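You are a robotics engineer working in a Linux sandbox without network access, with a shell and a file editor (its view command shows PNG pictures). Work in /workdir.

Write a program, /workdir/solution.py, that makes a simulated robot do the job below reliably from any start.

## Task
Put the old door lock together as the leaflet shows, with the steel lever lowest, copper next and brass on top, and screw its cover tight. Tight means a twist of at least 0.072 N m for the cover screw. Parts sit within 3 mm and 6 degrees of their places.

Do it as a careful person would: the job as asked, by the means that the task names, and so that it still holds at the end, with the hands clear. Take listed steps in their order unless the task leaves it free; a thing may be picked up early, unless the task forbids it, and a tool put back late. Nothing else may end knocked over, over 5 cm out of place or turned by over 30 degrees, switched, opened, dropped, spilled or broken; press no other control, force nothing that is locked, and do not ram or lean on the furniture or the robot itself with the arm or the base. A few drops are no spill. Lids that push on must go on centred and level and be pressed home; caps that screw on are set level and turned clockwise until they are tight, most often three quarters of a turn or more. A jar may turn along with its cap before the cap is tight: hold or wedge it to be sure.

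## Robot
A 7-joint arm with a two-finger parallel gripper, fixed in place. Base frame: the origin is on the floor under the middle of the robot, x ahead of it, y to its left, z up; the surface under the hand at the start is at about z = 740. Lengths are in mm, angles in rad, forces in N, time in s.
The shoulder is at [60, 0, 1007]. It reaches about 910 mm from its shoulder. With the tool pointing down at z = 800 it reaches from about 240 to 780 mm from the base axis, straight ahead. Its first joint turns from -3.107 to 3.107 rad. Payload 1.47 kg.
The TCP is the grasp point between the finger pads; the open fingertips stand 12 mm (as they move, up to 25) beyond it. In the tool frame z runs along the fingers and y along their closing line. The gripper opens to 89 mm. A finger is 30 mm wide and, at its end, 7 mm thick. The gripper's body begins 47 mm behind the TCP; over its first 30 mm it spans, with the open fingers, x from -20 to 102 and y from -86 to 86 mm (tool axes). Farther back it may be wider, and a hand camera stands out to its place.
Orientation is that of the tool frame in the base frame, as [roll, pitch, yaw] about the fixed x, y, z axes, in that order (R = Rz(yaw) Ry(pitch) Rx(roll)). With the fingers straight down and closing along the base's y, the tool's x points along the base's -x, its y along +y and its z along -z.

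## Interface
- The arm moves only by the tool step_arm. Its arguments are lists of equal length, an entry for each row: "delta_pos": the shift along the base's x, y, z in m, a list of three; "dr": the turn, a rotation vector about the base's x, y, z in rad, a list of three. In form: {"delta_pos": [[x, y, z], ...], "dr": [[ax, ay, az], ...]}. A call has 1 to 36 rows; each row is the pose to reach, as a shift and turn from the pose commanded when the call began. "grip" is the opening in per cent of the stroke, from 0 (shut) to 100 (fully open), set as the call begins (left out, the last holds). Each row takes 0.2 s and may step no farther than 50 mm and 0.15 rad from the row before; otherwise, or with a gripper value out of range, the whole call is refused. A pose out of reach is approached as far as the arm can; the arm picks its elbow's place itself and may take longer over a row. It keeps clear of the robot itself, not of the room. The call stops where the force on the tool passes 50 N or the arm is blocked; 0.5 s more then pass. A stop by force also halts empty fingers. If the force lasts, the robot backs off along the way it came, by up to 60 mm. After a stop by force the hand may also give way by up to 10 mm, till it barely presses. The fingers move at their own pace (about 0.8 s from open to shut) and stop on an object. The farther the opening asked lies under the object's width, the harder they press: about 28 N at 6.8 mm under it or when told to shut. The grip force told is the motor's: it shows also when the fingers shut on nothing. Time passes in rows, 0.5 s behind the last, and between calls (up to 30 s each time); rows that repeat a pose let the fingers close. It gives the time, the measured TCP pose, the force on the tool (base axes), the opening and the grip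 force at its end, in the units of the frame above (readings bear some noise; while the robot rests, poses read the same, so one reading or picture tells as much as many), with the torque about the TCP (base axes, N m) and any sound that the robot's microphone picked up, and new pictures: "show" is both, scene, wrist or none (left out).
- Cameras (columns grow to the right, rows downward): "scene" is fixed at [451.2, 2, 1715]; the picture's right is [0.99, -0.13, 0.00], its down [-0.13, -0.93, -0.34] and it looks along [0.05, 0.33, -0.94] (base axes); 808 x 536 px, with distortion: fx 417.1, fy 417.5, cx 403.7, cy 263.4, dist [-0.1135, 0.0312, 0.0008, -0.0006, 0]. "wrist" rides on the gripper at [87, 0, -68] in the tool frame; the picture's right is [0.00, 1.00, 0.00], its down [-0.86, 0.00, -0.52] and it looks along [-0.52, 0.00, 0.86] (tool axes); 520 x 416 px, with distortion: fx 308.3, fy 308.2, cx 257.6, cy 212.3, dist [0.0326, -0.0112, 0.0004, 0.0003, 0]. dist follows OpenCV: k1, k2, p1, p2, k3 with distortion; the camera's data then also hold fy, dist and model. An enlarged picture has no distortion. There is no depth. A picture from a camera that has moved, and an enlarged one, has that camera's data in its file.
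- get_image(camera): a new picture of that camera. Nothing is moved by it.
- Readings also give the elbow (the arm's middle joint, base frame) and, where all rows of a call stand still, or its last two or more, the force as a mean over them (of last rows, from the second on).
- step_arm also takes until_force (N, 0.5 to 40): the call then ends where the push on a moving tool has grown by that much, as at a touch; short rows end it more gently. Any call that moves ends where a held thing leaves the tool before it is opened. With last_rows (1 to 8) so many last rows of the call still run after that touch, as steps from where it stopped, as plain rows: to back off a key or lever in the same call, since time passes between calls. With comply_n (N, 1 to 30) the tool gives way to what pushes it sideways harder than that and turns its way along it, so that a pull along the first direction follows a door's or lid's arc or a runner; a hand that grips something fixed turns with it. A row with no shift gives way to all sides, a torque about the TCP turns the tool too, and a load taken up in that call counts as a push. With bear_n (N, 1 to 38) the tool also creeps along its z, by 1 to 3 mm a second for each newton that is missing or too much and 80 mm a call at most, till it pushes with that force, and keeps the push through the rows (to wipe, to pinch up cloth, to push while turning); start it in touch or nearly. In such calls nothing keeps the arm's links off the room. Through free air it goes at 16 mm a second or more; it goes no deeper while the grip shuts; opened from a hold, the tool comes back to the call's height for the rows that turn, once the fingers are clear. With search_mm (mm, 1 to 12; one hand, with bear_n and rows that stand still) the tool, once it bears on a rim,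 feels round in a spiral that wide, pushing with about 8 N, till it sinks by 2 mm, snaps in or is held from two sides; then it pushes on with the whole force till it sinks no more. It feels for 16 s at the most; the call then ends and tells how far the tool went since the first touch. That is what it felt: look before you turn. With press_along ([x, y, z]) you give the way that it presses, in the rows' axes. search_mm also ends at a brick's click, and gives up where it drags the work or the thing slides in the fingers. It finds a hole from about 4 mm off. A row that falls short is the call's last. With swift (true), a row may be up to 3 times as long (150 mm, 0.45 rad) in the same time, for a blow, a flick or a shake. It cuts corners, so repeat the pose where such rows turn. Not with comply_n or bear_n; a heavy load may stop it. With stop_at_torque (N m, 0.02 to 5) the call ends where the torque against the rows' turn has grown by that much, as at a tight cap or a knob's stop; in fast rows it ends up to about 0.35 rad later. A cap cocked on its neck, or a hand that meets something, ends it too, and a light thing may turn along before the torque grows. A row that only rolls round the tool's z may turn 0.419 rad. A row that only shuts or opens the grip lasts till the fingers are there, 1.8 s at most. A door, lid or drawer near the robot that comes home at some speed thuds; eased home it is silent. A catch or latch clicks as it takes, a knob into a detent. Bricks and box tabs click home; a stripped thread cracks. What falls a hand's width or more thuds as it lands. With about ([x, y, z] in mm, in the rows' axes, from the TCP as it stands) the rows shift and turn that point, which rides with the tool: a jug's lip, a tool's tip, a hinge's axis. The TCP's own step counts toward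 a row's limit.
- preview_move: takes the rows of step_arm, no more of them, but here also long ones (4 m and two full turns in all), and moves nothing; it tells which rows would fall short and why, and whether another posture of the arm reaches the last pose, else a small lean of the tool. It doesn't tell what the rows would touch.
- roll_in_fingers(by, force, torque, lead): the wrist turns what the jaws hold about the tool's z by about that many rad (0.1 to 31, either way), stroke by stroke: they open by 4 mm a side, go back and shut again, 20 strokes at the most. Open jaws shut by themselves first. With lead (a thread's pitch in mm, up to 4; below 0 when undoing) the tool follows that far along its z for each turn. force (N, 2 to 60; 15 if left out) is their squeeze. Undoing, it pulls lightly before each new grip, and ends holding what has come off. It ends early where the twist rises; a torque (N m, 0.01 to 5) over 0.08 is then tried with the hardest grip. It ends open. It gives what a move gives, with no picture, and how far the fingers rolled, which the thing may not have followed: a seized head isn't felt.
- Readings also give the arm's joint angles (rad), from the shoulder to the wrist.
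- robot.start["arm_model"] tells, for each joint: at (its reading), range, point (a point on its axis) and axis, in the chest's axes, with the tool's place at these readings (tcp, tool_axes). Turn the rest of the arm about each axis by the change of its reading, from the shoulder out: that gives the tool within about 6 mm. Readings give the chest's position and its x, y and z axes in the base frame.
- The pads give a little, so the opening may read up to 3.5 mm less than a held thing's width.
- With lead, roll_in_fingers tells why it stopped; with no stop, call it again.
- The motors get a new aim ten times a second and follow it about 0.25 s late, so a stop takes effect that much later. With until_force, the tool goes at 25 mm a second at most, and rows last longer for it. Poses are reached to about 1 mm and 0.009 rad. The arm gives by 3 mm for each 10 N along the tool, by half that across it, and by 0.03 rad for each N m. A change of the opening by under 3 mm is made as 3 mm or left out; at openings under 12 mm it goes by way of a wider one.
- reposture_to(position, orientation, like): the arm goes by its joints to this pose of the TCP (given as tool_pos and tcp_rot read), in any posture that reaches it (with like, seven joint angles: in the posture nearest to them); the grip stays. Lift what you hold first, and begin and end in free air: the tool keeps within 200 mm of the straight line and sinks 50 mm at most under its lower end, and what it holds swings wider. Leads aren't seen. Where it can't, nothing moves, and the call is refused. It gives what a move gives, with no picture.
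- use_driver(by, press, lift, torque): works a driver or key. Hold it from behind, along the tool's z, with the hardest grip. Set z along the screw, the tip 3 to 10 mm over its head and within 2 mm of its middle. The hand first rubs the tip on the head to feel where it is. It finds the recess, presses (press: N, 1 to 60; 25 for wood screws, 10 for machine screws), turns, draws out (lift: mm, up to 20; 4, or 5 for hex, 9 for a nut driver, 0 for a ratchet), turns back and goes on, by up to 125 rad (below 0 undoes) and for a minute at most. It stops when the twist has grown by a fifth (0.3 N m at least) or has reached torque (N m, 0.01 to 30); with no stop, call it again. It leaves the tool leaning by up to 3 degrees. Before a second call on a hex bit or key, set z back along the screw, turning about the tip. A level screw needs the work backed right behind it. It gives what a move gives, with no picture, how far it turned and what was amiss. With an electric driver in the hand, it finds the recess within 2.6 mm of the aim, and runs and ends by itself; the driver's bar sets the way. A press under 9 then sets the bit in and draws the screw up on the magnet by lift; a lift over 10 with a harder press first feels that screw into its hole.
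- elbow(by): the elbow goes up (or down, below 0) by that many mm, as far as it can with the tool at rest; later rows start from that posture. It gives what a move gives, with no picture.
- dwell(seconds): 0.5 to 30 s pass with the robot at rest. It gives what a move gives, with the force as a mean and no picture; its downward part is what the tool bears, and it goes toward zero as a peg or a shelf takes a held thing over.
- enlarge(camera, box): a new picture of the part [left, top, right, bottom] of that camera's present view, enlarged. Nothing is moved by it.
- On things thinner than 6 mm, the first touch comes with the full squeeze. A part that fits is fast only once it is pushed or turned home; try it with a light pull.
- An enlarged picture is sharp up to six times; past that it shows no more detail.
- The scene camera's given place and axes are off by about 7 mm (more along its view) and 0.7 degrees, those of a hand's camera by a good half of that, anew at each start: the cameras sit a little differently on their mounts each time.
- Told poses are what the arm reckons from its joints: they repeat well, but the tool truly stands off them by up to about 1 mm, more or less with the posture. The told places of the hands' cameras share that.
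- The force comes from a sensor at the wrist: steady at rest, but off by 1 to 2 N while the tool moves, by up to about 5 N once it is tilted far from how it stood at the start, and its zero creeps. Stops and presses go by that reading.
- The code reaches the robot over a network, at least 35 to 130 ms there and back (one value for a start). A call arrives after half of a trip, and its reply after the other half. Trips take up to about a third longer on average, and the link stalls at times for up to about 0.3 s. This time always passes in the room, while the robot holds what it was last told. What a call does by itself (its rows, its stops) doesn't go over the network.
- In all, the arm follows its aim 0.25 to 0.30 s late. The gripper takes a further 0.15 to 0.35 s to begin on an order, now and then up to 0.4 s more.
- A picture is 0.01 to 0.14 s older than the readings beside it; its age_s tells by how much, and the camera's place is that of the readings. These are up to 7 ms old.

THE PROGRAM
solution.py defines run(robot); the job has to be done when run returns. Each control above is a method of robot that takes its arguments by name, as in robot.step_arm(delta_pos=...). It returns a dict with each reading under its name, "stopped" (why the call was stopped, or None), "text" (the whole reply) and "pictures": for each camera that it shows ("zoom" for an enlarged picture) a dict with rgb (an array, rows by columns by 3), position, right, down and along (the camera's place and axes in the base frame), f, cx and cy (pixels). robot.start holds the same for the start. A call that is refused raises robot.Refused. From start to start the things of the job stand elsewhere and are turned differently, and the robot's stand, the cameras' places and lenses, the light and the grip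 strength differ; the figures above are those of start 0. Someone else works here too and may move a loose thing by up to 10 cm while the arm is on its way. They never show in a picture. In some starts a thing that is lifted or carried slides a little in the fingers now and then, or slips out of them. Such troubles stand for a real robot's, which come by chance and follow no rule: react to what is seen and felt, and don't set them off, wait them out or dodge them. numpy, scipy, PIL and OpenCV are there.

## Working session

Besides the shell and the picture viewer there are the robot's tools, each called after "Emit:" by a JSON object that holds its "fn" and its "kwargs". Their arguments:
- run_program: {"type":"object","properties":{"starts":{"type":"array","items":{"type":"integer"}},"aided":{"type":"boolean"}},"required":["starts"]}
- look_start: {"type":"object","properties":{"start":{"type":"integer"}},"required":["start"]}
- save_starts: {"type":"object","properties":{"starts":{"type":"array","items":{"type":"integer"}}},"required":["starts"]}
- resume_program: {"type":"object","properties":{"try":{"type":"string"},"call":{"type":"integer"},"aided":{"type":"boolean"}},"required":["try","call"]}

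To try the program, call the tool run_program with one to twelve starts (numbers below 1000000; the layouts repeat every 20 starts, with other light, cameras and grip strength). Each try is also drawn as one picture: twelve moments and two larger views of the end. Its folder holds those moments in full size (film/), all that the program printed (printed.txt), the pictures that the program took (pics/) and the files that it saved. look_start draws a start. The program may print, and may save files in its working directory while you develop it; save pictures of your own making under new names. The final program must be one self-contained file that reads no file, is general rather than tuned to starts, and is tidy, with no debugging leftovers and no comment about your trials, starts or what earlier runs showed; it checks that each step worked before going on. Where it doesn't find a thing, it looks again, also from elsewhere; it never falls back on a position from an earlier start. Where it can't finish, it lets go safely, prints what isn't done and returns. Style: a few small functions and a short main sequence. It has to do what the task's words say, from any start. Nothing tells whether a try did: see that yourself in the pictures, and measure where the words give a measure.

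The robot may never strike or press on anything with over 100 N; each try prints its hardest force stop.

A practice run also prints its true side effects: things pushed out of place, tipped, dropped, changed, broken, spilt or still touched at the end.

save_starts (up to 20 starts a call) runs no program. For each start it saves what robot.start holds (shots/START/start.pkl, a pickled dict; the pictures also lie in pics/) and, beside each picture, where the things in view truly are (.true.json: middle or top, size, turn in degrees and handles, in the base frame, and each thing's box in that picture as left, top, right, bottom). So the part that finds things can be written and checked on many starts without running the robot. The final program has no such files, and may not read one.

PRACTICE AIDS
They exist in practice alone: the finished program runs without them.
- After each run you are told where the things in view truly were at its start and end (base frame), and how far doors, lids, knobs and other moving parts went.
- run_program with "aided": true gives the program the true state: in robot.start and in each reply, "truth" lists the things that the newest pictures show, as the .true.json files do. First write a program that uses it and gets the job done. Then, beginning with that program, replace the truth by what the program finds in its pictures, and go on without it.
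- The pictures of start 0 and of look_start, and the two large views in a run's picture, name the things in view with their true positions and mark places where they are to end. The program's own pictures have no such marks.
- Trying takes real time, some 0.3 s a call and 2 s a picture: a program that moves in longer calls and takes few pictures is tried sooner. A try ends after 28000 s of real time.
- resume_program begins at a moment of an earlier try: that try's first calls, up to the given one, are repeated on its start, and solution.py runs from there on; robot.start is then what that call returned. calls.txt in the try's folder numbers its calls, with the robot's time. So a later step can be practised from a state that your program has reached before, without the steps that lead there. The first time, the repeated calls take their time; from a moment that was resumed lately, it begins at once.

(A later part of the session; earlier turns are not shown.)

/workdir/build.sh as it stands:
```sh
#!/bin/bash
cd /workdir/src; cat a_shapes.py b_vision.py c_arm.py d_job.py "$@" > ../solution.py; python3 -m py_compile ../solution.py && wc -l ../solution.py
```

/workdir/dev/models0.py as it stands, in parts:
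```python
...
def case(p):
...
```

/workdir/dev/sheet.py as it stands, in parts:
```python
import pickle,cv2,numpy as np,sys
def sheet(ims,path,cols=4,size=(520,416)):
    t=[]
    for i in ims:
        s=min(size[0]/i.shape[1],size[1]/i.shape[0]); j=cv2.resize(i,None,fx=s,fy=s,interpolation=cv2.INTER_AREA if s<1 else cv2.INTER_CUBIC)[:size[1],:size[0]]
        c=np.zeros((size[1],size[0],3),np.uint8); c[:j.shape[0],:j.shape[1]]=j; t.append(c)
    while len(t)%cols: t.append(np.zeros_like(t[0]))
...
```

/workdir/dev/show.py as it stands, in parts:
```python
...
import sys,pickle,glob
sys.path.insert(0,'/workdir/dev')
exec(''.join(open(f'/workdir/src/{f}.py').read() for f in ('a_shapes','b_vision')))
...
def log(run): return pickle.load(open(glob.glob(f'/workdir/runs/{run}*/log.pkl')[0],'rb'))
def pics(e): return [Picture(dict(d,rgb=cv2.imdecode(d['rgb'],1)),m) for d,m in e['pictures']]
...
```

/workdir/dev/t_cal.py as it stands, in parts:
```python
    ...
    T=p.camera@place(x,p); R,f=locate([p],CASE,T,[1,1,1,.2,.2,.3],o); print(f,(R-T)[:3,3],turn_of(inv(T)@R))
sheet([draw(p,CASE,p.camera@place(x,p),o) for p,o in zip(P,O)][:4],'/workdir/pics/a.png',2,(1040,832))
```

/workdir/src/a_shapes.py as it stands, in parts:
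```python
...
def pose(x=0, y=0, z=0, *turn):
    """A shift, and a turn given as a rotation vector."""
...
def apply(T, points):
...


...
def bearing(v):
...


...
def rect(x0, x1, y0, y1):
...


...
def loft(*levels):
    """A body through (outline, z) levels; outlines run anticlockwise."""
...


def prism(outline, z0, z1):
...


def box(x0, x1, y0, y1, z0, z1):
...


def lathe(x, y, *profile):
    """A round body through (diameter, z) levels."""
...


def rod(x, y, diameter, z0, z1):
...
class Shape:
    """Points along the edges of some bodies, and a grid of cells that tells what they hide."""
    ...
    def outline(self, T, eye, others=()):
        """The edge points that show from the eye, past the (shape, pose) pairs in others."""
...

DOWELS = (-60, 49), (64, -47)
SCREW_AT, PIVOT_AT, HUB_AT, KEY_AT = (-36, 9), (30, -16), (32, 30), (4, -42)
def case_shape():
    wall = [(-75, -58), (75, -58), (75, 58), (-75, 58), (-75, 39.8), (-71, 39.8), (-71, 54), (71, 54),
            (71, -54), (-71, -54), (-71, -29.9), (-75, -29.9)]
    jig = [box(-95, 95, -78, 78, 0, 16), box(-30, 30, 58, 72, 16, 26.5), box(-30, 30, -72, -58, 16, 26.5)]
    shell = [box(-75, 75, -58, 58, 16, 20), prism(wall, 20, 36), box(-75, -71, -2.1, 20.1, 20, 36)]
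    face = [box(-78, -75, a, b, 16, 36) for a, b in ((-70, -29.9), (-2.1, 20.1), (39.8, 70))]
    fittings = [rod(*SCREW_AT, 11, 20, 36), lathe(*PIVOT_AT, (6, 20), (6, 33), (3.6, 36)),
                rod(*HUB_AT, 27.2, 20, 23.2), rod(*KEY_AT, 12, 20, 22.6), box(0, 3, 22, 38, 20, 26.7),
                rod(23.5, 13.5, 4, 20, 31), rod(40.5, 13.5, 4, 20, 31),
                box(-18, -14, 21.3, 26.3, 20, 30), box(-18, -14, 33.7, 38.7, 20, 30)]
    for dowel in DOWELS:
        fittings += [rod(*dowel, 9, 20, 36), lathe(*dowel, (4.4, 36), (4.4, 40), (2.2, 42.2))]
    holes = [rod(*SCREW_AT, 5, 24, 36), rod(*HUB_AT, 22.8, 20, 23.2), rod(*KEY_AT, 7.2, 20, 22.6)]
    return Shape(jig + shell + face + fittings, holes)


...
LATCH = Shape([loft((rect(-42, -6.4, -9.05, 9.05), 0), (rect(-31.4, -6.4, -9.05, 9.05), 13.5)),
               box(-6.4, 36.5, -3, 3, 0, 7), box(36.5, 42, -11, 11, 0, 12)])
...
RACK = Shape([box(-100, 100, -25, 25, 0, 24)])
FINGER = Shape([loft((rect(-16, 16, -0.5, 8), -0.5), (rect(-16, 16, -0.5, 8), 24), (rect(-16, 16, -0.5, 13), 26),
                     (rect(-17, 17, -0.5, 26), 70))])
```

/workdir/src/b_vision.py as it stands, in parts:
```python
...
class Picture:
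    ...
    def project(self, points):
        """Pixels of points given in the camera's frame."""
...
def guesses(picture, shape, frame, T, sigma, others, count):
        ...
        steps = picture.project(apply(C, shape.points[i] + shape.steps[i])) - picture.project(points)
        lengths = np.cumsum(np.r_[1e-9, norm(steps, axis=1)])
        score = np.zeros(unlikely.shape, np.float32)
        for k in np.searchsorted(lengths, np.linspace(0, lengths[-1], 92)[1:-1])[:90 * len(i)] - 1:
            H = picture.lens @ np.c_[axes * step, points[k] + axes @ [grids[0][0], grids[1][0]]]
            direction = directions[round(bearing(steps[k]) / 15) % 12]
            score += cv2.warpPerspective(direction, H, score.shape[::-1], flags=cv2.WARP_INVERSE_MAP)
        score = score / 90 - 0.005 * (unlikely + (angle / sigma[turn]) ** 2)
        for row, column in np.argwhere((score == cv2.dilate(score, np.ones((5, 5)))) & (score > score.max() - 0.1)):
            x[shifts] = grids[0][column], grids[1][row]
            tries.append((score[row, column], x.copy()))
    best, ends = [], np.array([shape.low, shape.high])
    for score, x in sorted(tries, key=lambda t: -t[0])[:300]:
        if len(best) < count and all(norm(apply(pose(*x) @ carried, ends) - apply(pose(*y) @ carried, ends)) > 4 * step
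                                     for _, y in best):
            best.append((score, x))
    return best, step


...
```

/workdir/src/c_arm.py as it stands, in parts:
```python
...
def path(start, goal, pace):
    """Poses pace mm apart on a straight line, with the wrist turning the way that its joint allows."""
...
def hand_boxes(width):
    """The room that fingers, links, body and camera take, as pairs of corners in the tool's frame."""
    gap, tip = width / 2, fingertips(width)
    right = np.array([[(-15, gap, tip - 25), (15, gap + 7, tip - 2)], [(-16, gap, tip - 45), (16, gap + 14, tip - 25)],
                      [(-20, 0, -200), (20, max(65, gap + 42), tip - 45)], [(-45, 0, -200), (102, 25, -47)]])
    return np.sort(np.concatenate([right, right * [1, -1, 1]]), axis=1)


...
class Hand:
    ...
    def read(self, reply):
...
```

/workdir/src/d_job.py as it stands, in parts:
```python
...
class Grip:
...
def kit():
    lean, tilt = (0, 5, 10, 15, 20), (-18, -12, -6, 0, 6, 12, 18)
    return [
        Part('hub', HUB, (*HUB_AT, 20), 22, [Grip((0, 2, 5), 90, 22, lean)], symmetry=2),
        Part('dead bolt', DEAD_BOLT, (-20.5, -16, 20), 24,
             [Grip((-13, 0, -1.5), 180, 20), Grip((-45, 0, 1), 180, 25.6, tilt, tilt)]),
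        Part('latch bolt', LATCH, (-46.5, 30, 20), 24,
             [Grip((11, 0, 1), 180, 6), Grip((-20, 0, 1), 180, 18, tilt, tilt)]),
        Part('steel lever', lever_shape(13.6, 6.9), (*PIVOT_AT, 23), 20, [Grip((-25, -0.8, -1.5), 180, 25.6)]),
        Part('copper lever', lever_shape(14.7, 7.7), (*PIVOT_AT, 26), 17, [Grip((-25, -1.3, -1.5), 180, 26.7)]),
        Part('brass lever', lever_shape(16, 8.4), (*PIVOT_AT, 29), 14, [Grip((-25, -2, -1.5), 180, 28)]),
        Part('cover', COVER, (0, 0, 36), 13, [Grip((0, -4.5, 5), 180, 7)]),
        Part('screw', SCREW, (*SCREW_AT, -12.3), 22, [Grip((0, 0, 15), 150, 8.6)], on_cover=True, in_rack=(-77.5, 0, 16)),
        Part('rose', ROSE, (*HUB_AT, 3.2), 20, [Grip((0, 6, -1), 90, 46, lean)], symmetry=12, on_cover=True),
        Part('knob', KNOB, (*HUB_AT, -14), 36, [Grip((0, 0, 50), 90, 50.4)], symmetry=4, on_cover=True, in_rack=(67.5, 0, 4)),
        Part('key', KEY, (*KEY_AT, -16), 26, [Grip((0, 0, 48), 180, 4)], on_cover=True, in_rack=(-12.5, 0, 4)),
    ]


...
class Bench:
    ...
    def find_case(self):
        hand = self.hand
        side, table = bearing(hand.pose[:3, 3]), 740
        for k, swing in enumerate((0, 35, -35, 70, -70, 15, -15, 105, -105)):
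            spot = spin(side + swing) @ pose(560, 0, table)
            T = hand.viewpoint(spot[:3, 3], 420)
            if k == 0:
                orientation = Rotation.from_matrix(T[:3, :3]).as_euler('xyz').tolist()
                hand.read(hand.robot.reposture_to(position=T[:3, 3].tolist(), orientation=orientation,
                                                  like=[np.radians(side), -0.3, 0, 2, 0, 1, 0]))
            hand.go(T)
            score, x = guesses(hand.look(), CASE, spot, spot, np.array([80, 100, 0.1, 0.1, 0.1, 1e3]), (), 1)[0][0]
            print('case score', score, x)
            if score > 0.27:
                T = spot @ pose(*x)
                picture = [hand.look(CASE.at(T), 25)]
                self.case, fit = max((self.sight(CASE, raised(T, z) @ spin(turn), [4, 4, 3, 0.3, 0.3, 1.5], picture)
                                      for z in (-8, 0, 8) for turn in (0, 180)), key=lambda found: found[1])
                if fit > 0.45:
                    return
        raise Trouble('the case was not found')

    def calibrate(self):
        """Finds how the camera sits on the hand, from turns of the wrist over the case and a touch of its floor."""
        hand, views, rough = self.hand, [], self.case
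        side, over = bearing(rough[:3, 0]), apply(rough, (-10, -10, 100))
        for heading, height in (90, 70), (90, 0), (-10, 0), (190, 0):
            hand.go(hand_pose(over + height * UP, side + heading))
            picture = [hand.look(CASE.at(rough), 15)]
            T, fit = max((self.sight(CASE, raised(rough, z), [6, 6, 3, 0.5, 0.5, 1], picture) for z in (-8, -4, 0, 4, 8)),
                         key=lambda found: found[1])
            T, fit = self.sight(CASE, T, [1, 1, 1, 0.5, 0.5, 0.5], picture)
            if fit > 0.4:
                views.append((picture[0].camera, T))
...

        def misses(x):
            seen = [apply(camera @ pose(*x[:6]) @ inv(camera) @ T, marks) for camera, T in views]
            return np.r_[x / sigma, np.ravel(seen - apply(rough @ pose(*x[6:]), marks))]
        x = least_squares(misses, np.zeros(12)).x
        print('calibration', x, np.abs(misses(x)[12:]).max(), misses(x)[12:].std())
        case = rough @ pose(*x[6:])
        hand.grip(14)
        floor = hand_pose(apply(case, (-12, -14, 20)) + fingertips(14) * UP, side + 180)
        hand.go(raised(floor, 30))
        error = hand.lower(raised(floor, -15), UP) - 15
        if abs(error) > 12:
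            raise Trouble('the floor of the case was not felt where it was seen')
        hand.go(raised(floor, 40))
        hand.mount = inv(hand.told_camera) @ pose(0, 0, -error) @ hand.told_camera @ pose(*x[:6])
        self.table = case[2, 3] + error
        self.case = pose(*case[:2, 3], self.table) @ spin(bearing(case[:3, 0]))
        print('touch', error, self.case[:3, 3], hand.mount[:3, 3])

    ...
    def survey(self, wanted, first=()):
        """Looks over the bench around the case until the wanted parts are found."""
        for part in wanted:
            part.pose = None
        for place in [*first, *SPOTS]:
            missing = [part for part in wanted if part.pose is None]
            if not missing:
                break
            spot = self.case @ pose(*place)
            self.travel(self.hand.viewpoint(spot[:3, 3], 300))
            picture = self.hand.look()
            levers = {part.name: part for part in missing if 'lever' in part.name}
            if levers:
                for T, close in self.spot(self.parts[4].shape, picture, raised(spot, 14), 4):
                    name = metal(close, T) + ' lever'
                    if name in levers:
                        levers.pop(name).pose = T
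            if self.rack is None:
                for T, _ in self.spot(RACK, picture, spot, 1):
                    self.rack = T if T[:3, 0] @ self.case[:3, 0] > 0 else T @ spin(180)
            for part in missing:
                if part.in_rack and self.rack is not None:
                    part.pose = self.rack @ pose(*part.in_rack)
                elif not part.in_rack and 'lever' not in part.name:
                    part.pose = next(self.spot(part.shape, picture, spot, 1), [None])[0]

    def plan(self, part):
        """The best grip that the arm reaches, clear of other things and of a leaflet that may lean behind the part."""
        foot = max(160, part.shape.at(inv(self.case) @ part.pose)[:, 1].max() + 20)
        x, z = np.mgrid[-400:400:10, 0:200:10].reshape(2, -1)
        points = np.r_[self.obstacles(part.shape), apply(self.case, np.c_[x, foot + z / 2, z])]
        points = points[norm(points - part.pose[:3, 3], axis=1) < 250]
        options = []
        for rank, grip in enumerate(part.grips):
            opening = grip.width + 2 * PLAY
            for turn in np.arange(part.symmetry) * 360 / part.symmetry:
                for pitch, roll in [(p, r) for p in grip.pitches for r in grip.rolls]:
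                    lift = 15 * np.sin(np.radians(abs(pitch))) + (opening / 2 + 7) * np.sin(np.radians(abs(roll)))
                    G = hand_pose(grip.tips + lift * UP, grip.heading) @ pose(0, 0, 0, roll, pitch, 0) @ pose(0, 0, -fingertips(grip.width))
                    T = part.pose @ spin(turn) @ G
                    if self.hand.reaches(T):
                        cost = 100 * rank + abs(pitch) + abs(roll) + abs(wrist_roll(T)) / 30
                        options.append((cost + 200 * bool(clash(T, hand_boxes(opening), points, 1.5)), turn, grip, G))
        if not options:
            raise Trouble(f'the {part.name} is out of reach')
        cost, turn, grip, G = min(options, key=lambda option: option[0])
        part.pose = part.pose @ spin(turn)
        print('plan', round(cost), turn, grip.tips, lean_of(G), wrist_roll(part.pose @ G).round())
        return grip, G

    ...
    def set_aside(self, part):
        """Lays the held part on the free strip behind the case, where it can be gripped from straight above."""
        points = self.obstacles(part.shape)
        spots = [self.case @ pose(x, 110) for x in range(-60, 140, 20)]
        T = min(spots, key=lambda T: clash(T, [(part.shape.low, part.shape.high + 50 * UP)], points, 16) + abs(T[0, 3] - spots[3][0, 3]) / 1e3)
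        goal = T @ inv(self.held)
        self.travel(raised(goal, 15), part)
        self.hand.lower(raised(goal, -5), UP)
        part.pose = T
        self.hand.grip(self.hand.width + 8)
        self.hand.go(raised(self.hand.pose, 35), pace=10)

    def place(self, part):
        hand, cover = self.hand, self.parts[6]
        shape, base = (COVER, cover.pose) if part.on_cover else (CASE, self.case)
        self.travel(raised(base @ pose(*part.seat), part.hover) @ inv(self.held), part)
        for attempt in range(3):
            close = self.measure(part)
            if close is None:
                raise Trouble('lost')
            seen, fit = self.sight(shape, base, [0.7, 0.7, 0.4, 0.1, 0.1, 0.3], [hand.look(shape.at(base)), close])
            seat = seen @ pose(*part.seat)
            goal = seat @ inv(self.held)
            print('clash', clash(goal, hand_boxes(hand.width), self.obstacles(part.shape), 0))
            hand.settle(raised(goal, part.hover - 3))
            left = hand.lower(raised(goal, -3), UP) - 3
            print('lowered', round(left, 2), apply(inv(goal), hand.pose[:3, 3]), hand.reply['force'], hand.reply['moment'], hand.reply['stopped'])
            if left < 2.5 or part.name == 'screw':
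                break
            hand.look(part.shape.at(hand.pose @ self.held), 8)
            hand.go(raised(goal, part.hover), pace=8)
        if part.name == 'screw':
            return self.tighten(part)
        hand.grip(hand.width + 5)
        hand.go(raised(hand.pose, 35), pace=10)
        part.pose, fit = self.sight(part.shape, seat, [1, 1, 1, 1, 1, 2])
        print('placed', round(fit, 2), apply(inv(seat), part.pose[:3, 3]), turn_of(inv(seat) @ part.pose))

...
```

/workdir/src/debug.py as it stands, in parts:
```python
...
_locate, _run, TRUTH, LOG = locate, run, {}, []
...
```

```bash
cd /workdir; grep -v "^      \[" runs/007_start0/printed.txt | head -150 | cut -c1-150
```

```text
case score 0.48724726424837206 [  -4.49 -130.35   -0.     -0.     -0.   -100.  ]
calibration [ 7.58  0.98  0.45  0.2   0.15 -0.05  8.61  0.36 -0.37  0.41 -0.06  0.01] 0.1870080599778703 0.060758018577973576
touch 5.944279769804325 [427.57 378.56 741.11] [ 7.57  4.06 -4.63]
   guess LEVER15 0.42 [-90.71  38.21  15.5 ] -90.0
   guess LEVER15 0.38 [-90.71  -1.37  15.5 ] -90.0
   guess LEVER15 0.38 [-32.67  67.23  15.5 ] -180.0
   guess LEVER15 0.34 [-32.67  69.87  15.5 ] 14.0
   guess RACK 0.23 [-47.77 111.8   12.  ] 0.0
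   guess HUB 0.28 [-89.64  36.49   9.4 ] 0.0
   guess DEAD_BOLT 0.38 [-243.17   67.05    7.5 ] 5.0
   guess LATCH 0.46 [-182.3   214.24    6.75] 0.0
   guess COVER 0.18 [-164.96   13.86    7.5 ] 102.0
   guess ROSE 0.39 [-292.75   61.33    4.75] -30.0
   guess LEVER15 0.62 [-220.    -75.28   15.5 ] 0.0
      colour 135.0 127.0 115.0
   guess LEVER15 0.35 [-217.36  -72.64   15.5 ] -180.0
      colour 139.0 131.0 119.0
   guess LEVER15 0.33 [-88.07 -38.34  15.5 ] -83.0
   guess LEVER15 0.32 [-220.    -17.23   15.5 ] 7.0
      colour 134.0 64.0 30.0
   guess RACK 0.34 [-35.47 -90.5   12.  ] 9.0
   guess HUB 0.3 [-189.45  -74.07    9.4 ] -162.0
   guess COVER 0.19 [-117.79  -54.28    7.5 ] 97.0
   guess ROSE 0.29 [-229.39  -46.53    4.75] 75.0
   guess LEVER15 0.37 [282.77 232.9   15.5 ] -173.0
   guess LEVER15 0.36 [261.66 227.62  15.5 ] -166.0
   guess LEVER15 0.34 [ 61.14 201.24  15.5 ] -173.0
   guess LEVER15 0.34 [61.14 71.95 15.5 ] -173.0
   guess RACK 0.34 [217.7  228.42  12.  ] -171.0
   guess HUB 0.4 [ 91.49 130.     9.4 ] -162.0
   guess COVER 0.22 [139.58 259.73   7.5 ] 9.0
   guess ROSE 0.8 [199.49 122.96   4.75] 0.0
   guess LEVER15 0.32 [84.88 22.35 15.5 ] -83.0
   guess LEVER15 0.31 [90.16 17.07 15.5 ] 90.0
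   guess LEVER15 0.31 [295.96  22.35  15.5 ] -180.0
   guess LEVER15 0.3 [ 90.16 -14.59  15.5 ] 97.0
   guess COVER 0.4 [ 241.79 -105.38    7.5 ] -5.0
   guess LEVER15 0.38 [59.58 76.12 15.5 ] -180.0
   guess LEVER15 0.36 [ 62.22 202.77  15.5 ] -180.0
   guess LEVER15 0.34 [59.58 73.48 15.5 ] 0.0
   guess LEVER15 0.33 [ 62.22 202.77  15.5 ] 7.0
   guess LEVER15 0.41 [-10.55 -66.68  15.5 ] -180.0
   guess LEVER15 0.41 [  7.92 -66.68  15.5 ] 0.0
   guess LEVER15 0.4 [-39.58 -66.68  15.5 ] -7.0
   guess LEVER15 0.4 [-168.86  -40.29   15.5 ] -90.0
== hub 142.4
plan 5 180.0 (0, 2, 5) [-0. -0. -0.] -148.0
lowered -0.5962471528026599 [ 0.28 -0.01  0.6 ]
gripped 22.1 28.0 [0.3, -0.5, 0.0] [0.08, 0.03, 0.01]
held 0.79 [0.39 0.8  0.29] [ 0.27  0.13 -0.04] 22.1
held 0.77 [ 0.36 -1.1   0.02] [-0.01 -0.02  0.15] 22.1
clash 0
lowered 1.08 [-0.09 -0.09 -1.08] [0.0, -0.1, 0.4] [0.02, 0.04, 0.01] stopped in row 4: the force on the tool changed by as much as was asked; the comm
placed 0.78 [ 0.05 -0.06  0.44] [-0.02  0.15  0.52]
== dead bolt 189.5
plan 2 0.0 (-13, 0, -1.5) [ 0. -0.  0.] 73.0
lowered 0.6531724365475995 [ 0.5   0.67 -0.65]
gripped 19.9 27.3 [1.1, -1.9, 3.4] [0.24, 0.18, 0.03]
held 0.77 [-0.09  1.14  0.37] [0.2  0.26 0.22] 19.9
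held 0.81 [ 1.08 -0.13 -0.3 ] [-0.07 -0.13  0.02] 19.9
clash 0
lowered 8.64 [ 0.54  0.19 -8.65] [-0.1, -1.2, -0.3] [0.11, 0.03, -0.02] stopped in row 5: the force on the tool changed by as much as was asked; the c
held 0.81 [-0.25 -0.06 -0.24] [-0.01  0.07  0.07] 19.9
clash 0
lowered 8.77 [-0.11  0.51 -8.77] [-0.5, -1.2, 0.3] [0.05, -0.02, 0.02] stopped in row 4: the force on the tool changed by as much as was asked; the co
held 0.78 [ 0.21  0.43 -0.23] [-0.14  0.13 -0.03] 19.9
clash 0
lowered 9.1 [-0.18 -0.08 -9.1 ] [-0.3, -1.1, 0.4] [0.06, 0.02, 0.03] stopped in row 5: the force on the tool changed by as much as was asked; the comm
placed 0.83 [ 1.21 -0.61  0.26] [-0.16  0.02  0.23]
== latch bolt 251.6
plan 121 0.0 (-20, 0, 1) [18. -0.  0.] 79.0
lowered -0.3576053678400913 [ 1.16 -0.08  0.36]
gripped 19.2 27.8 [0.6, -0.3, 0.1] [0.06, 0.05, 0.04]
held 0.79 [ 0.11 -0.43  0.31] [-0.22 -0.32  0.5 ] 19.2
== latch bolt 281.0
plan 3 0.0 (11, 0, 1) [ 0. -0.  0.] 94.0
lowered 0.02098640750871312 [-0.14  0.36 -0.02]
gripped 6.0 27.6 [0.2, 0.0, 0.1] [0.0, 0.05, 0.02]
held 0.85 [-0.14  0.72  0.21] [ 0.32 -0.42  0.1 ] 6.0
held 0.8 [ 0.12  0.04 -0.03] [0.04 0.01 0.01] 6.0
clash 0
lowered 6.58 [ 0.19  0.44 -6.58] [0.6, 0.0, 0.4] [-0.02, 0.09, 0.03] stopped in row 4: the force on the tool changed by as much as was asked; the comm
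held 0.8 [-0.28 -0.07 -0.15] [0.04 0.06 0.01] 6.0
clash 0
lowered 6.76 [ 0.33 -0.26 -6.76] [0.2, -0.6, 0.7] [-0.01, 0.08, 0.04] stopped in row 3: the force on the tool changed by as much as was asked; the com
held 0.8 [ 0.06 -0.15  0.07] [ 0.03 -0.09 -0.07] 6.0
clash 0
lowered 6.5 [ 0.48  0.18 -6.49] [0.3, -0.1, 0.6] [-0.03, 0.06, 0.04] stopped in row 3: the force on the tool changed by as much as was asked; the comm
placed 0.85 [-0.33 -0.12  0.78] [ 0.1  -0.16 -0.29]
== steel lever 343.0
plan 2 0.0 (-25, -0.8, -1.5) [ 0. -0.  0.] 70.0
lowered -0.8458652662162278 [0.59 0.35 0.85]
gripped 25.7 27.7 [0.6, 0.3, 0.7] [0.0, 0.07, 0.03]
held 0.87 [-0.08  0.84  0.44] [-0.02 -0.08 -0.12] 25.7
held 0.72 [ 0.08 -0.31 -0.27] [-0.01 -0.17 -0.03] 25.7
clash 0
lowered 0.63 [-0.46  0.42 -0.63] [0.7, -0.3, 0.0] [0.04, 0.08, 0.04] stopped in row 4: the force on the tool changed by as much as was asked; the comm
placed 0.85 [0.12 0.71 0.41] [-0.14  0.18  0.37]
== copper lever 377.3
plan 2 0.0 (-25, -1.3, -1.5) [ 0. -0.  0.] 72.0
lowered 0.5540555759720235 [-0.23  0.34 -0.55]
gripped 26.9 28.3 [0.5, -0.4, 0.4] [0.09, 0.04, 0.03]
held 0.88 [-0.3   0.63  0.46] [ 0.16 -0.04 -0.04] 26.9
held 0.8 [-0.18  0.02 -0.27] [-0.07 -0.16  0.04] 26.9
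clash 0
lowered 0.51 [-0.49  0.52 -0.51] [0.3, -0.9, 0.6] [0.05, 0.03, 0.03] stopped in row 5: the force on the tool changed by as much as was asked; the comm
placed 0.83 [0.03 0.45 0.87] [-0.21  0.15  0.11]
== brass lever 410.2
Traceback (most recent call last):
  File "solution.py", line 817, in run
    _run(robot)
    ~~~~^^^^^^^
  File "solution.py", line 785, in run
    grip = bench.pick(part)
  File "solution.py", line 694, in pick
    grip, G = self.plan(part)
              ~~~~~~~~~^^^^^^
  File "solution.py", line 669, in plan
    foot = max(160, part.shape.at(inv(self.case) @ part.pose)[:, 1].max() + 20)
                                  ~~~~~~~~~~~~~~~^~~~~~~~~~~
ValueError: matmul: Input operand 1 does not have enough dimensions (has 0, gufunc core with signature (n?,k),(k,m?)->(n?,m?) requires 1)
```

```bash
cd /workdir; ls runs/007_start0/pics | wc -l; grep -n enlarge runs/007_start0/calls.txt | awk -F: '{print $2}' | tr '\n' ';' | cut -c1-2500; ls runs/007_start0/pics | tail -5
```

```text
188
3 4.6 s enlarge;4 7.7 s enlarge;6 17.6 s enlarge;8 24.1 s enlarge;10 32.9 s enlarge;13 45.3 s enlarge;22 67.8 s enlarge;23 69.6 s enlarge;24 70.2 s enlarge;25 70.9 s enlarge;26 71.6 s enlarge;27 77.0 s enlarge;28 79.8 s enlarge;29 85.8 s enlarge;31 89.1 s enlarge;32 90.6 s enlarge;33 91.2 s enlarge;34 91.6 s enlarge;35 92.0 s enlarge;36 93.7 s enlarge;37 97.9 s enlarge;39 107.7 s enlarge;40 109.3 s enlarge;41 109.9 s enlarge;42 110.6 s enlarge;43 111.4 s enlarge;44 113.8 s enlarge;45 117.5 s enlarge;46 120.0 s enlarge;48 123.5 s enlarge;49 125.4 s enlarge;50 126.3 s enlarge;51 127.2 s enlarge;52 127.9 s enlarge;53 130.2 s enlarge;55 134.9 s enlarge;56 136.3 s enlarge;57 137.0 s enlarge;58 137.7 s enlarge;59 138.6 s enlarge;61 142.4 s enlarge;62 143.6 s enlarge;63 144.3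 s enlarge;64 144.7 s enlarge;65 145.4 s enlarge;69 154.9 s enlarge;71 157.0 s enlarge;78 167.1 s enlarge;81 173.4 s enlarge;82 173.8 s enlarge;93 189.5 s enlarge;96 195.6 s enlarge;98 197.6 s enlarge;105 208.1 s enlarge;107 211.3 s enlarge;108 211.5 s enlarge;116 221.4 s enlarge;118 222.8 s enlarge;119 223.2 s enlarge;127 233.5 s enlarge;129 235.0 s enlarge;130 235.4 s enlarge;138 246.2 s enlarge;142 251.7 s enlarge;145 257.1 s enlarge;147 259.1 s enlarge;154 269.4 s enlarge;163 285.4 s enlarge;165 287.3 s enlarge;172 297.6 s enlarge;174 300.0 s enlarge;175 300.3 s enlarge;183 310.6 s enlarge;185 312.3 s enlarge;186 312.7 s enlarge;195 323.9 s enlarge;197 325.6 s enlarge;198 325.9 s enlarge;207 337.1 s enlarge;211 343.1 s enlarge;214 348.4 s enlarge;216 350.5 s enlarge;222 359.1 s enlarge;224 362.2 s enlarge;225 362.4 s enlarge;236 377.4 s enlarge;239 382.7 s enlarge;241 384.7 s enlarge;247 393.1 s enlarge;249 396.2 s enlarge;250 396.4 s enlarge;260 410.3 s enlarge;
285_zoom.png
286_zoom.json
286_zoom.png
296_zoom.json
296_zoom.png
```

```bash
cd /workdir; cat > dev/raw.py <<'E'
"""raw.py RUN k,k,k cols : the k-th pictures that the program took"""
import sys,glob,cv2,numpy as np
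sys.path.insert(0,'/workdir/dev')
from sheet import sheet
F=sorted(glob.glob(glob.glob(f'/workdir/runs/{sys.argv[1]}*')[0]+'/pics/*.png'),key=lambda f:int(f.split('/')[-1].split('_')[0]))
ims=[]
for k in eval('['+sys.argv[2]+']'):
    im=cv2.imread(F[k])[:,:,::-1]; im=np.ascontiguousarray(np.clip(im*min(3,240/np.percentile(im,99)),0,255).astype(np.uint8)); cv2.putText(im,str(k),(5,20),0,.6,(255,255,0),1); ims.append(im)
cols=int(sys.argv[3]); w=min(1040,2000//cols)
sheet(ims,'/workdir/pics/a.png',cols,(w,w*4//5))
print(len(F))
E
python3 dev/raw.py 007 56,57,59,77,75,87 3
```

```text
94
```

View /workdir/pics/a.png

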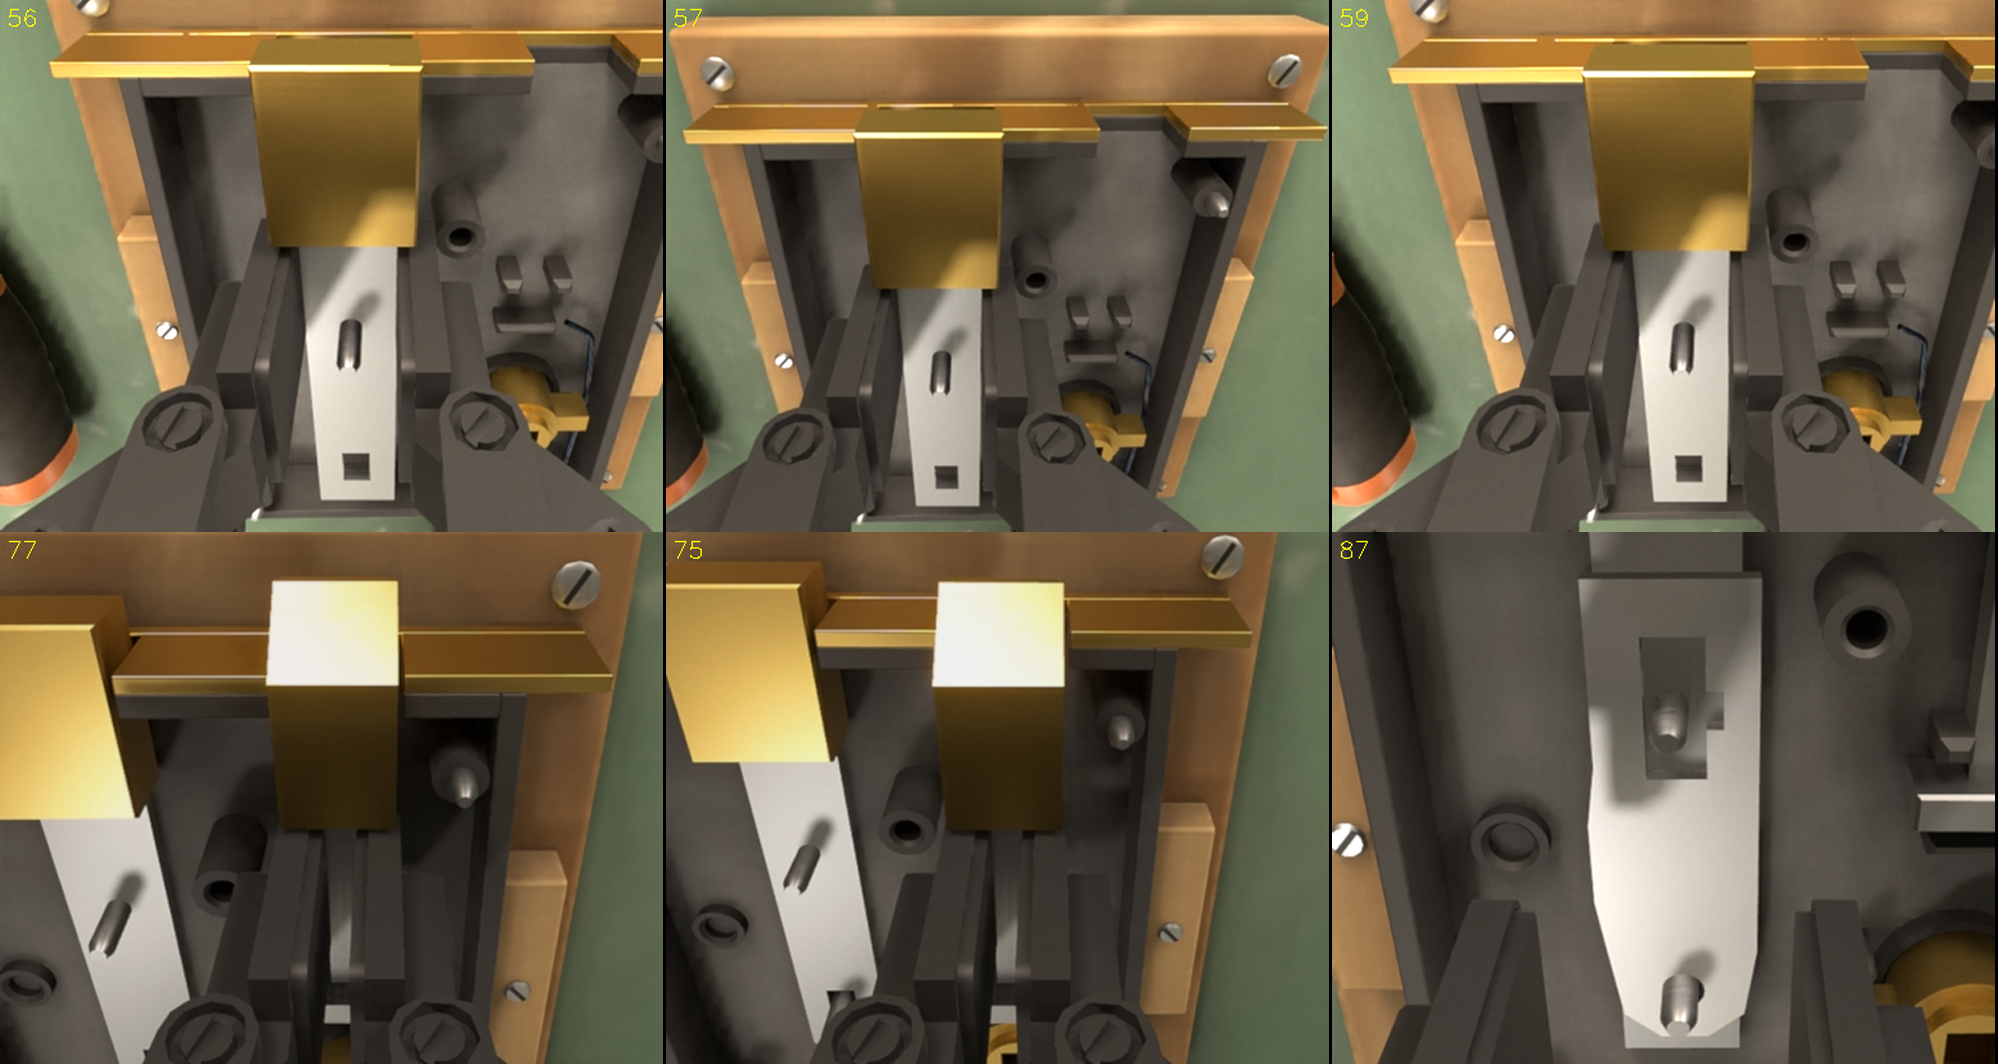

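```bash
cd /workdir; cat > dev/t_fing.py <<'E'
from show import *
L=log('007')
def finger(t=7,a=6.5,h=7.3,b=13.5): return Shape([box(-15,15,0,t,0,33),box(-a,a,t,b,h,45)])
ims=[]
for n in range(len(L)):
    e=L[n]
    if e['frame'] is not None and e['shape'] in('HUB','LATCH','LEVER14'): print(n,e['shape'])
F=finger()
for n in [k for k,e in enumerate(L) if e['frame'] is not None and e['shape'] in('HUB','LATCH')][0:5:3]:
    e=L[n]; p=pics(e)[0]; im=None
    gain=3
    im=cv2.resize(np.clip(255*(p.rgb/255)**.6*1.3,0,255).astype(np.uint8),None,fx=2,fy=2,interpolation=cv2.INTER_CUBIC)
    for nm,T in e['others'][-2:]:
        i=p.outline(F,T,())
        for u in p.project(apply(inv(p.camera)@T,F.points[i])): cv2.circle(im,(int(round((u[0]*2+.5)*4)),int(round((u[1]*2+.5)*4))),7,(255,0,255),-1,cv2.LINE_AA,2)
    ims.append(im)
sheet(ims,'/workdir/pics/a.png',2,(1040,832))
E
cd dev; python3 t_fing.py
```

```text
98 HUB
99 HUB
114 LATCH
117 LATCH
118 LATCH
120 LATCH
122 LATCH
127 LEVER14
128 LEVER14
```

View /workdir/pics/a.png

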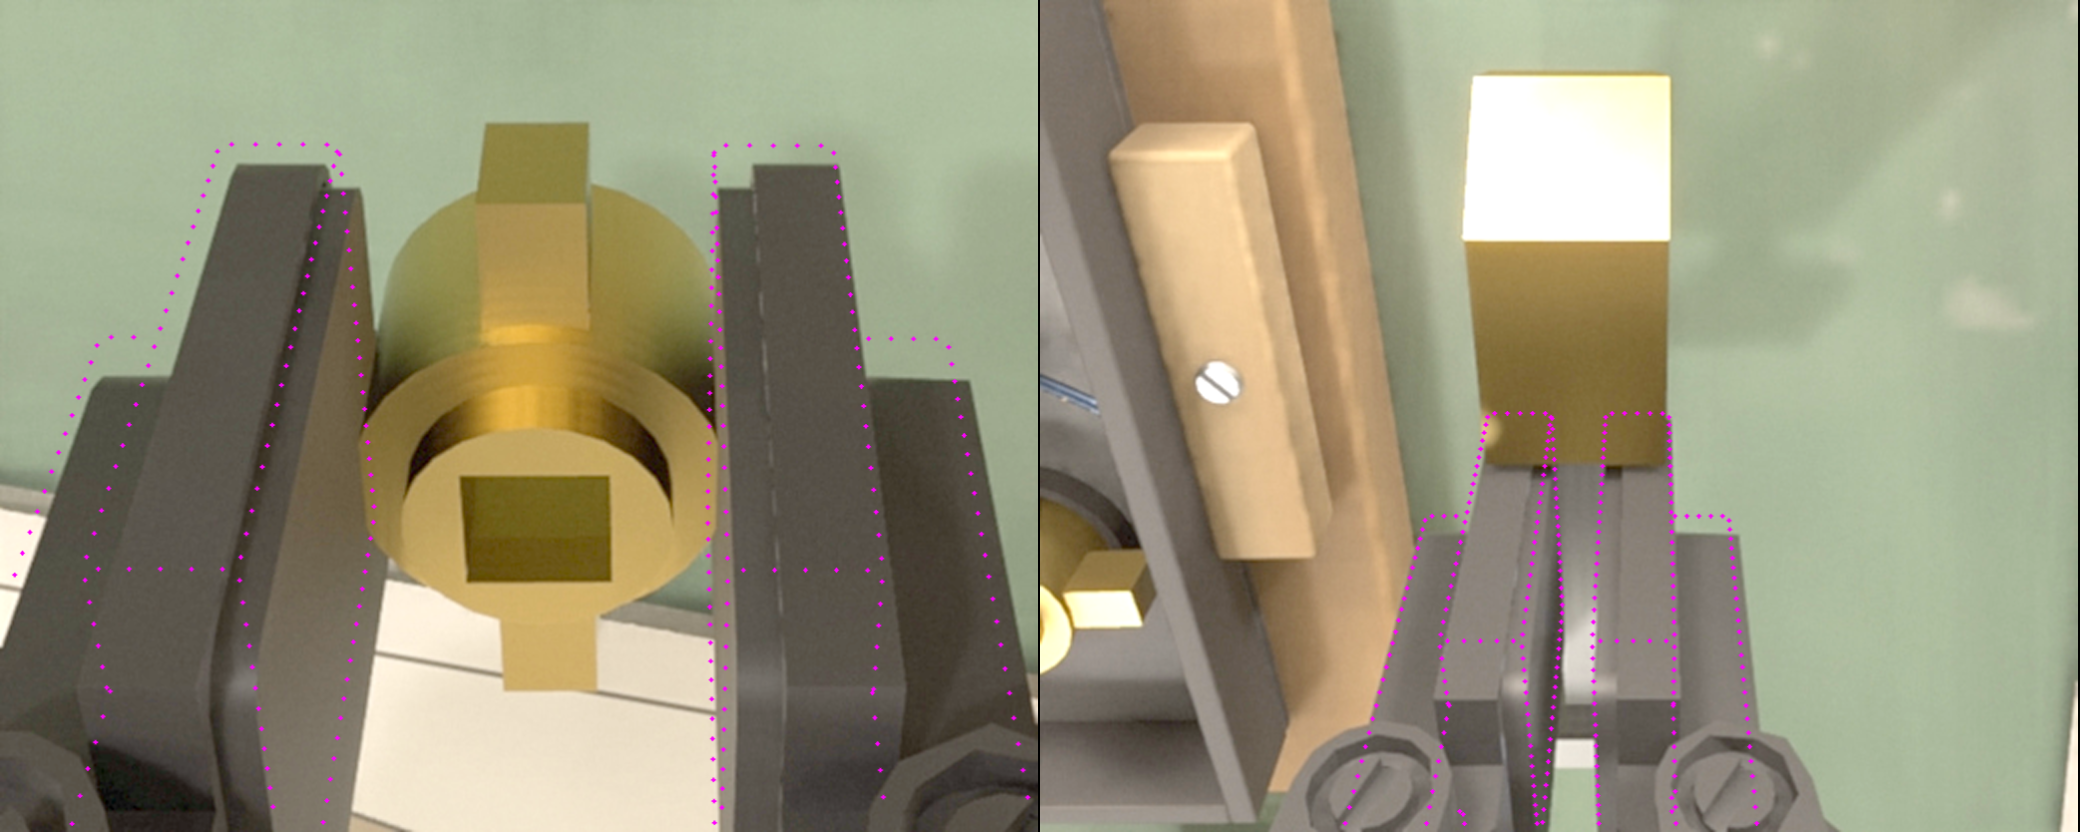

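```bash
cd /workdir/src; python3 - <<'E'
s=open('a_shapes.py').read()
old=s[s.index("    jig = [box(-95"):s.index("    return Shape(jig + shell")]
new='''    jig = [box(-95, 95, -78, 78, -FLOOR, -4), box(-30, 30, 58, 72, -4, 6.5), box(-30, 30, -72, -58, -4, 6.5)]
    shell = [box(-75, 75, -58, 58, -4, 0), prism(wall, 0, 16), box(-75, -71, -2.1, 20.1, 0, 16)]
    face = [box(-78, -75, a, b, -4, 16) for a, b in ((-70, -29.9), (-2.1, 20.1), (39.8, 70))]
    fittings = [rod(*SCREW_AT, 11, 0, 16), lathe(*PIVOT_AT, (6, 0), (6, 13), (3.6, 16)),
                rod(*HUB_AT, 27.2, 0, 3.2), rod(*KEY_AT, 12, 0, 2.6), box(0, 3, 22, 38, 0, 6.7),
                rod(23.5, 13.5, 4, 0, 11), rod(40.5, 13.5, 4, 0, 11),
                box(-18, -14, 21.3, 26.3, 0, 10), box(-18, -14, 33.7, 38.7, 0, 10)]
    for dowel in DOWELS:
        fittings += [rod(*dowel, 9, 0, 16), lathe(*dowel, (4.4, 16), (4.4, 20), (2.2, 22.2))]
    holes = [rod(*SCREW_AT, 5, 4, 16), rod(*HUB_AT, 22.8, 0, 3.2), rod(*KEY_AT, 7.2, 0, 2.6)]
'''
s=s.replace(old,new).replace("DOWELS = (-60","FLOOR = 21  # the case's frame has its origin on its floor, this far over the bench\nDOWELS = (-60")
s=s[:s.index("FINGER = Shape(")]+'''FINGER = Shape([box(-15.5, 15.5, -0.3, 7.5, 0, 41), loft((rect(-7, 7, 0, 14), 7), (rect(-8, 8, 0, 15), 35)),
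                loft((rect(-16, 16, -1, 14), 41), (rect(-18, 18, -1, 45), 75))])
'''
open('a_shapes.py','w').write(s)
s=open('c_arm.py').read()
old=s[s.index("    right = np.array([[(-15"):s.index("    return np.sort(np.conc")]
new='''    right = np.array([[(-15, gap, tip - 41), (15, gap + 7, tip - 2)], [(-6, gap, tip - 41), (6, gap + 13, tip - 7)],
                      [(-20, 0, -200), (20, max(65, gap + 42), tip - 45)], [(-45, 0, -200), (102, 25, -47)]])
'''
s=s.replace(old,new); open('c_arm.py','w').write(s)
s=open('b_vision.py').read()
old=s[s.index("        for row, column in np.argwhere"):s.index("            x[shifts] = grids")]
new='''        peaks = np.argwhere(score == cv2.dilate(score, np.ones((7, 7))))
        for row, column in peaks[np.argsort(-score[tuple(peaks.T)])[:count]]:
'''
s=s.replace(old,new).replace("key=lambda t: -t[0])[:300]:","key=lambda t: -t[0]):")
open('b_vision.py','w').write(s)
s=open('d_job.py').read()
for a,b in [("(*HUB_AT, 20), 22","(*HUB_AT, 0), 22"),("-16, 20), 24","-16, 0), 24"),("Grip((-13, 0, -1.5)","Grip((3, 0, -1)"),("30, 20), 24","30, 0), 24"),("Grip((11, 0, 1)","Grip((11, 0, 2)"),("(*PIVOT_AT, 23)","(*PIVOT_AT, 3)"),("(*PIVOT_AT, 26)","(*PIVOT_AT, 6)"),("(*PIVOT_AT, 29)","(*PIVOT_AT, 9)"),("(0, 0, 36), 13","(0, 0, 16), 13"),
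 ("bearing(hand.pose[:3, 3]), 740","bearing(hand.pose[:3, 3]), 740 + FLOOR"),("(-10, -10, 100)","(-10, -10, 80)"),("(-12, -14, 20)","(-12, -14, 0)"),
 ("self.table = case[2, 3] + error\n        self.case = pose(*case[:2, 3], self.table)","self.table = case[2, 3] + error - FLOOR\n        self.case = pose(*case[:2, 3], self.table + FLOOR)"),
 ("spot = self.case @ pose(*place)","spot = self.case @ pose(*place, -FLOOR)"),("foot + z / 2, z]","foot + z / 2, z - FLOOR]"),("pose(x, 110)","pose(x, 110, -FLOOR)"),("left < 2.5 or","left < 2.5 + 6 * (part.shape is LATCH) or")]:
    assert a in s,a
    s=s.replace(a,b)
open('d_job.py','w').write(s)
s=open('debug.py').read()
s+='''
_survey = Bench.survey
def _truth_survey(self, wanted, first=()):
    if not TRUTH or len(first): return _survey(self, wanted, first)
    for part in wanted:
        t = next(t for n, t in TRUTH.items() if n.endswith(part.name))
        part.pose = pose(*t['centre'][:2], t['foot_top_z'][0] - 740 + self.table, 0, 0, t['yaw']) @ pose(30 * ('lever' in part.name), 1 * ('lever' in part.name))
    self.rack = self.parts[-1].pose @ inv(pose(*self.parts[-1].in_rack))
Bench.survey = _truth_survey
'''
open('debug.py','w').write(s)
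E
/workdir/build.sh debug.py
```

```text
830 ../solution.py
```

Emit:
{"fn": "run_program", "kwargs": {"starts": [0], "aided": true}}

```text
start 0: the program ran to its end; ended at 530 s after 335 calls; force stops 0; side effects: none; picture: runs/008_start0/film.png
truly, at the start (base frame, mm): latch bolt middle [450.0, 659.0, 747.0], turned -43.0 degrees; dead bolt middle [300.0, 596.0, 748.0], turned -42.0 degrees; spindle hub middle [585.0, 406.0, 750.0], turned -23.0 degrees; steel lever middle [219.0, 481.0, 755.0], turned -45.0 degrees; copper lever middle [258.0, 520.0, 755.0], turned -45.0 degrees; brass lever middle [179.0, 441.0, 755.0], turned -45.0 degrees; lock cover middle [526.0, 131.0, 748.0], turned -48.0 degrees; knob rose middle [656.0, 323.0, 744.0], turned -17.0 degrees; door knob middle [668.0, 194.0, 781.0], turned -45.0 degrees; door key middle [612.0, 251.0, 777.0], turned -45.0 degrees; cover screw middle [566.0, 297.0, 766.0], turned -45.0 degrees; cross screwdriver middle [319.0, 300.0, 755.0], turned 136.0 degrees
truly, at the end (base frame, mm): latch bolt middle [416.0, 433.0, 768.0], turned -44.0 degrees; dead bolt middle [402.0, 382.0, 769.0], turned -45.0 degrees; lock cover middle [428.0, 379.0, 785.0], turned -45.0 degrees; knob rose middle [471.0, 378.0, 785.0], turned 135.0 degrees; door knob middle [472.0, 377.0, 801.0], turned -43.0 degrees; door key middle [401.0, 346.0, 794.0], turned -45.0 degrees; cover screw middle [409.0, 410.0, 779.0], turned 88.0 degrees; cross screwdriver middle [319.0, 300.0, 755.0], turned 136.0 degrees; leaflet middle [715.0, 508.0, 873.0], turned -38.0 degrees
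ved [-0.07  1.3   0.01] [ 0.38  0.   -0.23] 0.2s
held 0.72 [ 0.87 -0.97  0.04] [-0.01  0.38  0.23] 46.1
      [91] COVER fit 0.53 moved [-0.4  -0.18 -0.22] [0.08 0.08 0.08] 0.2s
clash 0
lowered 2.09 [ 0.68 -0.17 -2.05] [0.3, -0.1, 0.4] [0.01, 0.09, 0.04] stopped in row 4: the force on the tool changed by as much as was asked; the commanded pose now lies on the row's line, as far along as the tool got
      [92] ROSE fit 0.78 moved [-0.4   0.03  2.  ] [ 0.12  0.06 -0.09] 0.2s
placed 0.78 [-0.31 -0.26  1.99] [ 0.12  0.06 -0.09]
== knob 449.0
plan 1 0.0 (0, 0, 50) [-0. -0. -0.] 29.0
      [93] KNOB fit 0.62 moved [-0.52  0.69  0.29] [-0.    0.   -0.37] 0.2s
      [94] KNOB fit 0.61 moved [0.11 0.01 0.17] [0. 0. 0.] 0.3s
lowered 0.3606062544568486 [-0.06 -0.06 -0.36]
gripped 49.9 27.4 [0.8, 0.0, -0.3] [0.01, 0.12, 0.03]
      [95] KNOB fit 0.53 moved [-0.28 -0.06 -0.77] [-0.27 -0.43 -1.08] 0.3s
held 0.53 [-0.24 -0.15  0.77] [-0.43 -0.26  1.08] 49.9
      [96] KNOB fit 0.50 moved [-0.32 -0.04  0.1 ] [ 0.25  0.01 -0.15] 0.2s
held 0.5 [-0.25 -0.21 -0.1 ] [0.   0.25 0.15] 49.9
      [97] COVER fit 0.55 moved [-0.38 -0.21 -0.03] [ 0.06 -0.01  0.06] 0.4s
clash 0
lowered 0.55 [ 0.44 -0.07 -0.55] [0.2, -0.3, 0.0] [0.06, 0.06, 0.03] stopped in row 4: the force on the tool changed by as much as was asked; the commanded pose now lies on the row's line, as far along as the tool got
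      [98] KNOB fit 0.59 moved [-0.05 -0.3   1.25] [ 0.23  0.23 -0.07] 0.4s
placed 0.59 [ 0.04 -0.1   1.25] [ 0.23  0.23 -0.07]
== key 491.0
plan 4 0.0 (0, 0, 48) [ 0. -0.  0.] 113.0
      [99] KEY fit 0.77 moved [-0.43 -0.06  0.06] [-0.    0.    0.04] 0.4s
      [100] KEY fit 0.78 moved [0.14 0.15 0.08] [-0.    0.   -0.01] 0.2s
lowered -0.3364863954754022 [-0.69 -0.71  0.34]
gripped 4.1 25.7 [0.1, 0.0, 0.4] [0.02, 0.03, 0.03]
      [101] KEY fit 0.70 moved [ 0.59 -0.81  0.11] [-0.52 -0.48 -0.73] 0.3s
held 0.7 [-0.99 -0.15 -0.11] [ 0.52 -0.49  0.73] 4.1
      [102] KEY fit 0.47 moved [-0.11 -0.18  0.03] [0.03 0.13 0.  ] 0.3s
held 0.47 [-0.05 -0.21 -0.03] [-0.03  0.13 -0.  ] 4.1
      [103] COVER fit 0.70 moved [-0.34 -0.12  0.04] [ 0.1   0.04 -0.01] 0.5s
clash 0
lowered -0.56 [-1.   -0.25  0.55] [0.6, -0.1, 0.8] [-0.02, 0.1, 0.03] stopped in row 4: the force on the tool changed by as much as was asked; the commanded pose now lies on the row's line, as far along as the tool got
      [104] KEY fit 0.76 moved [ 0.15 -0.14  0.3 ] [0.13 0.35 0.48] 0.2s
placed 0.76 [0.   0.08 0.3 ] [0.13 0.35 0.48]
```

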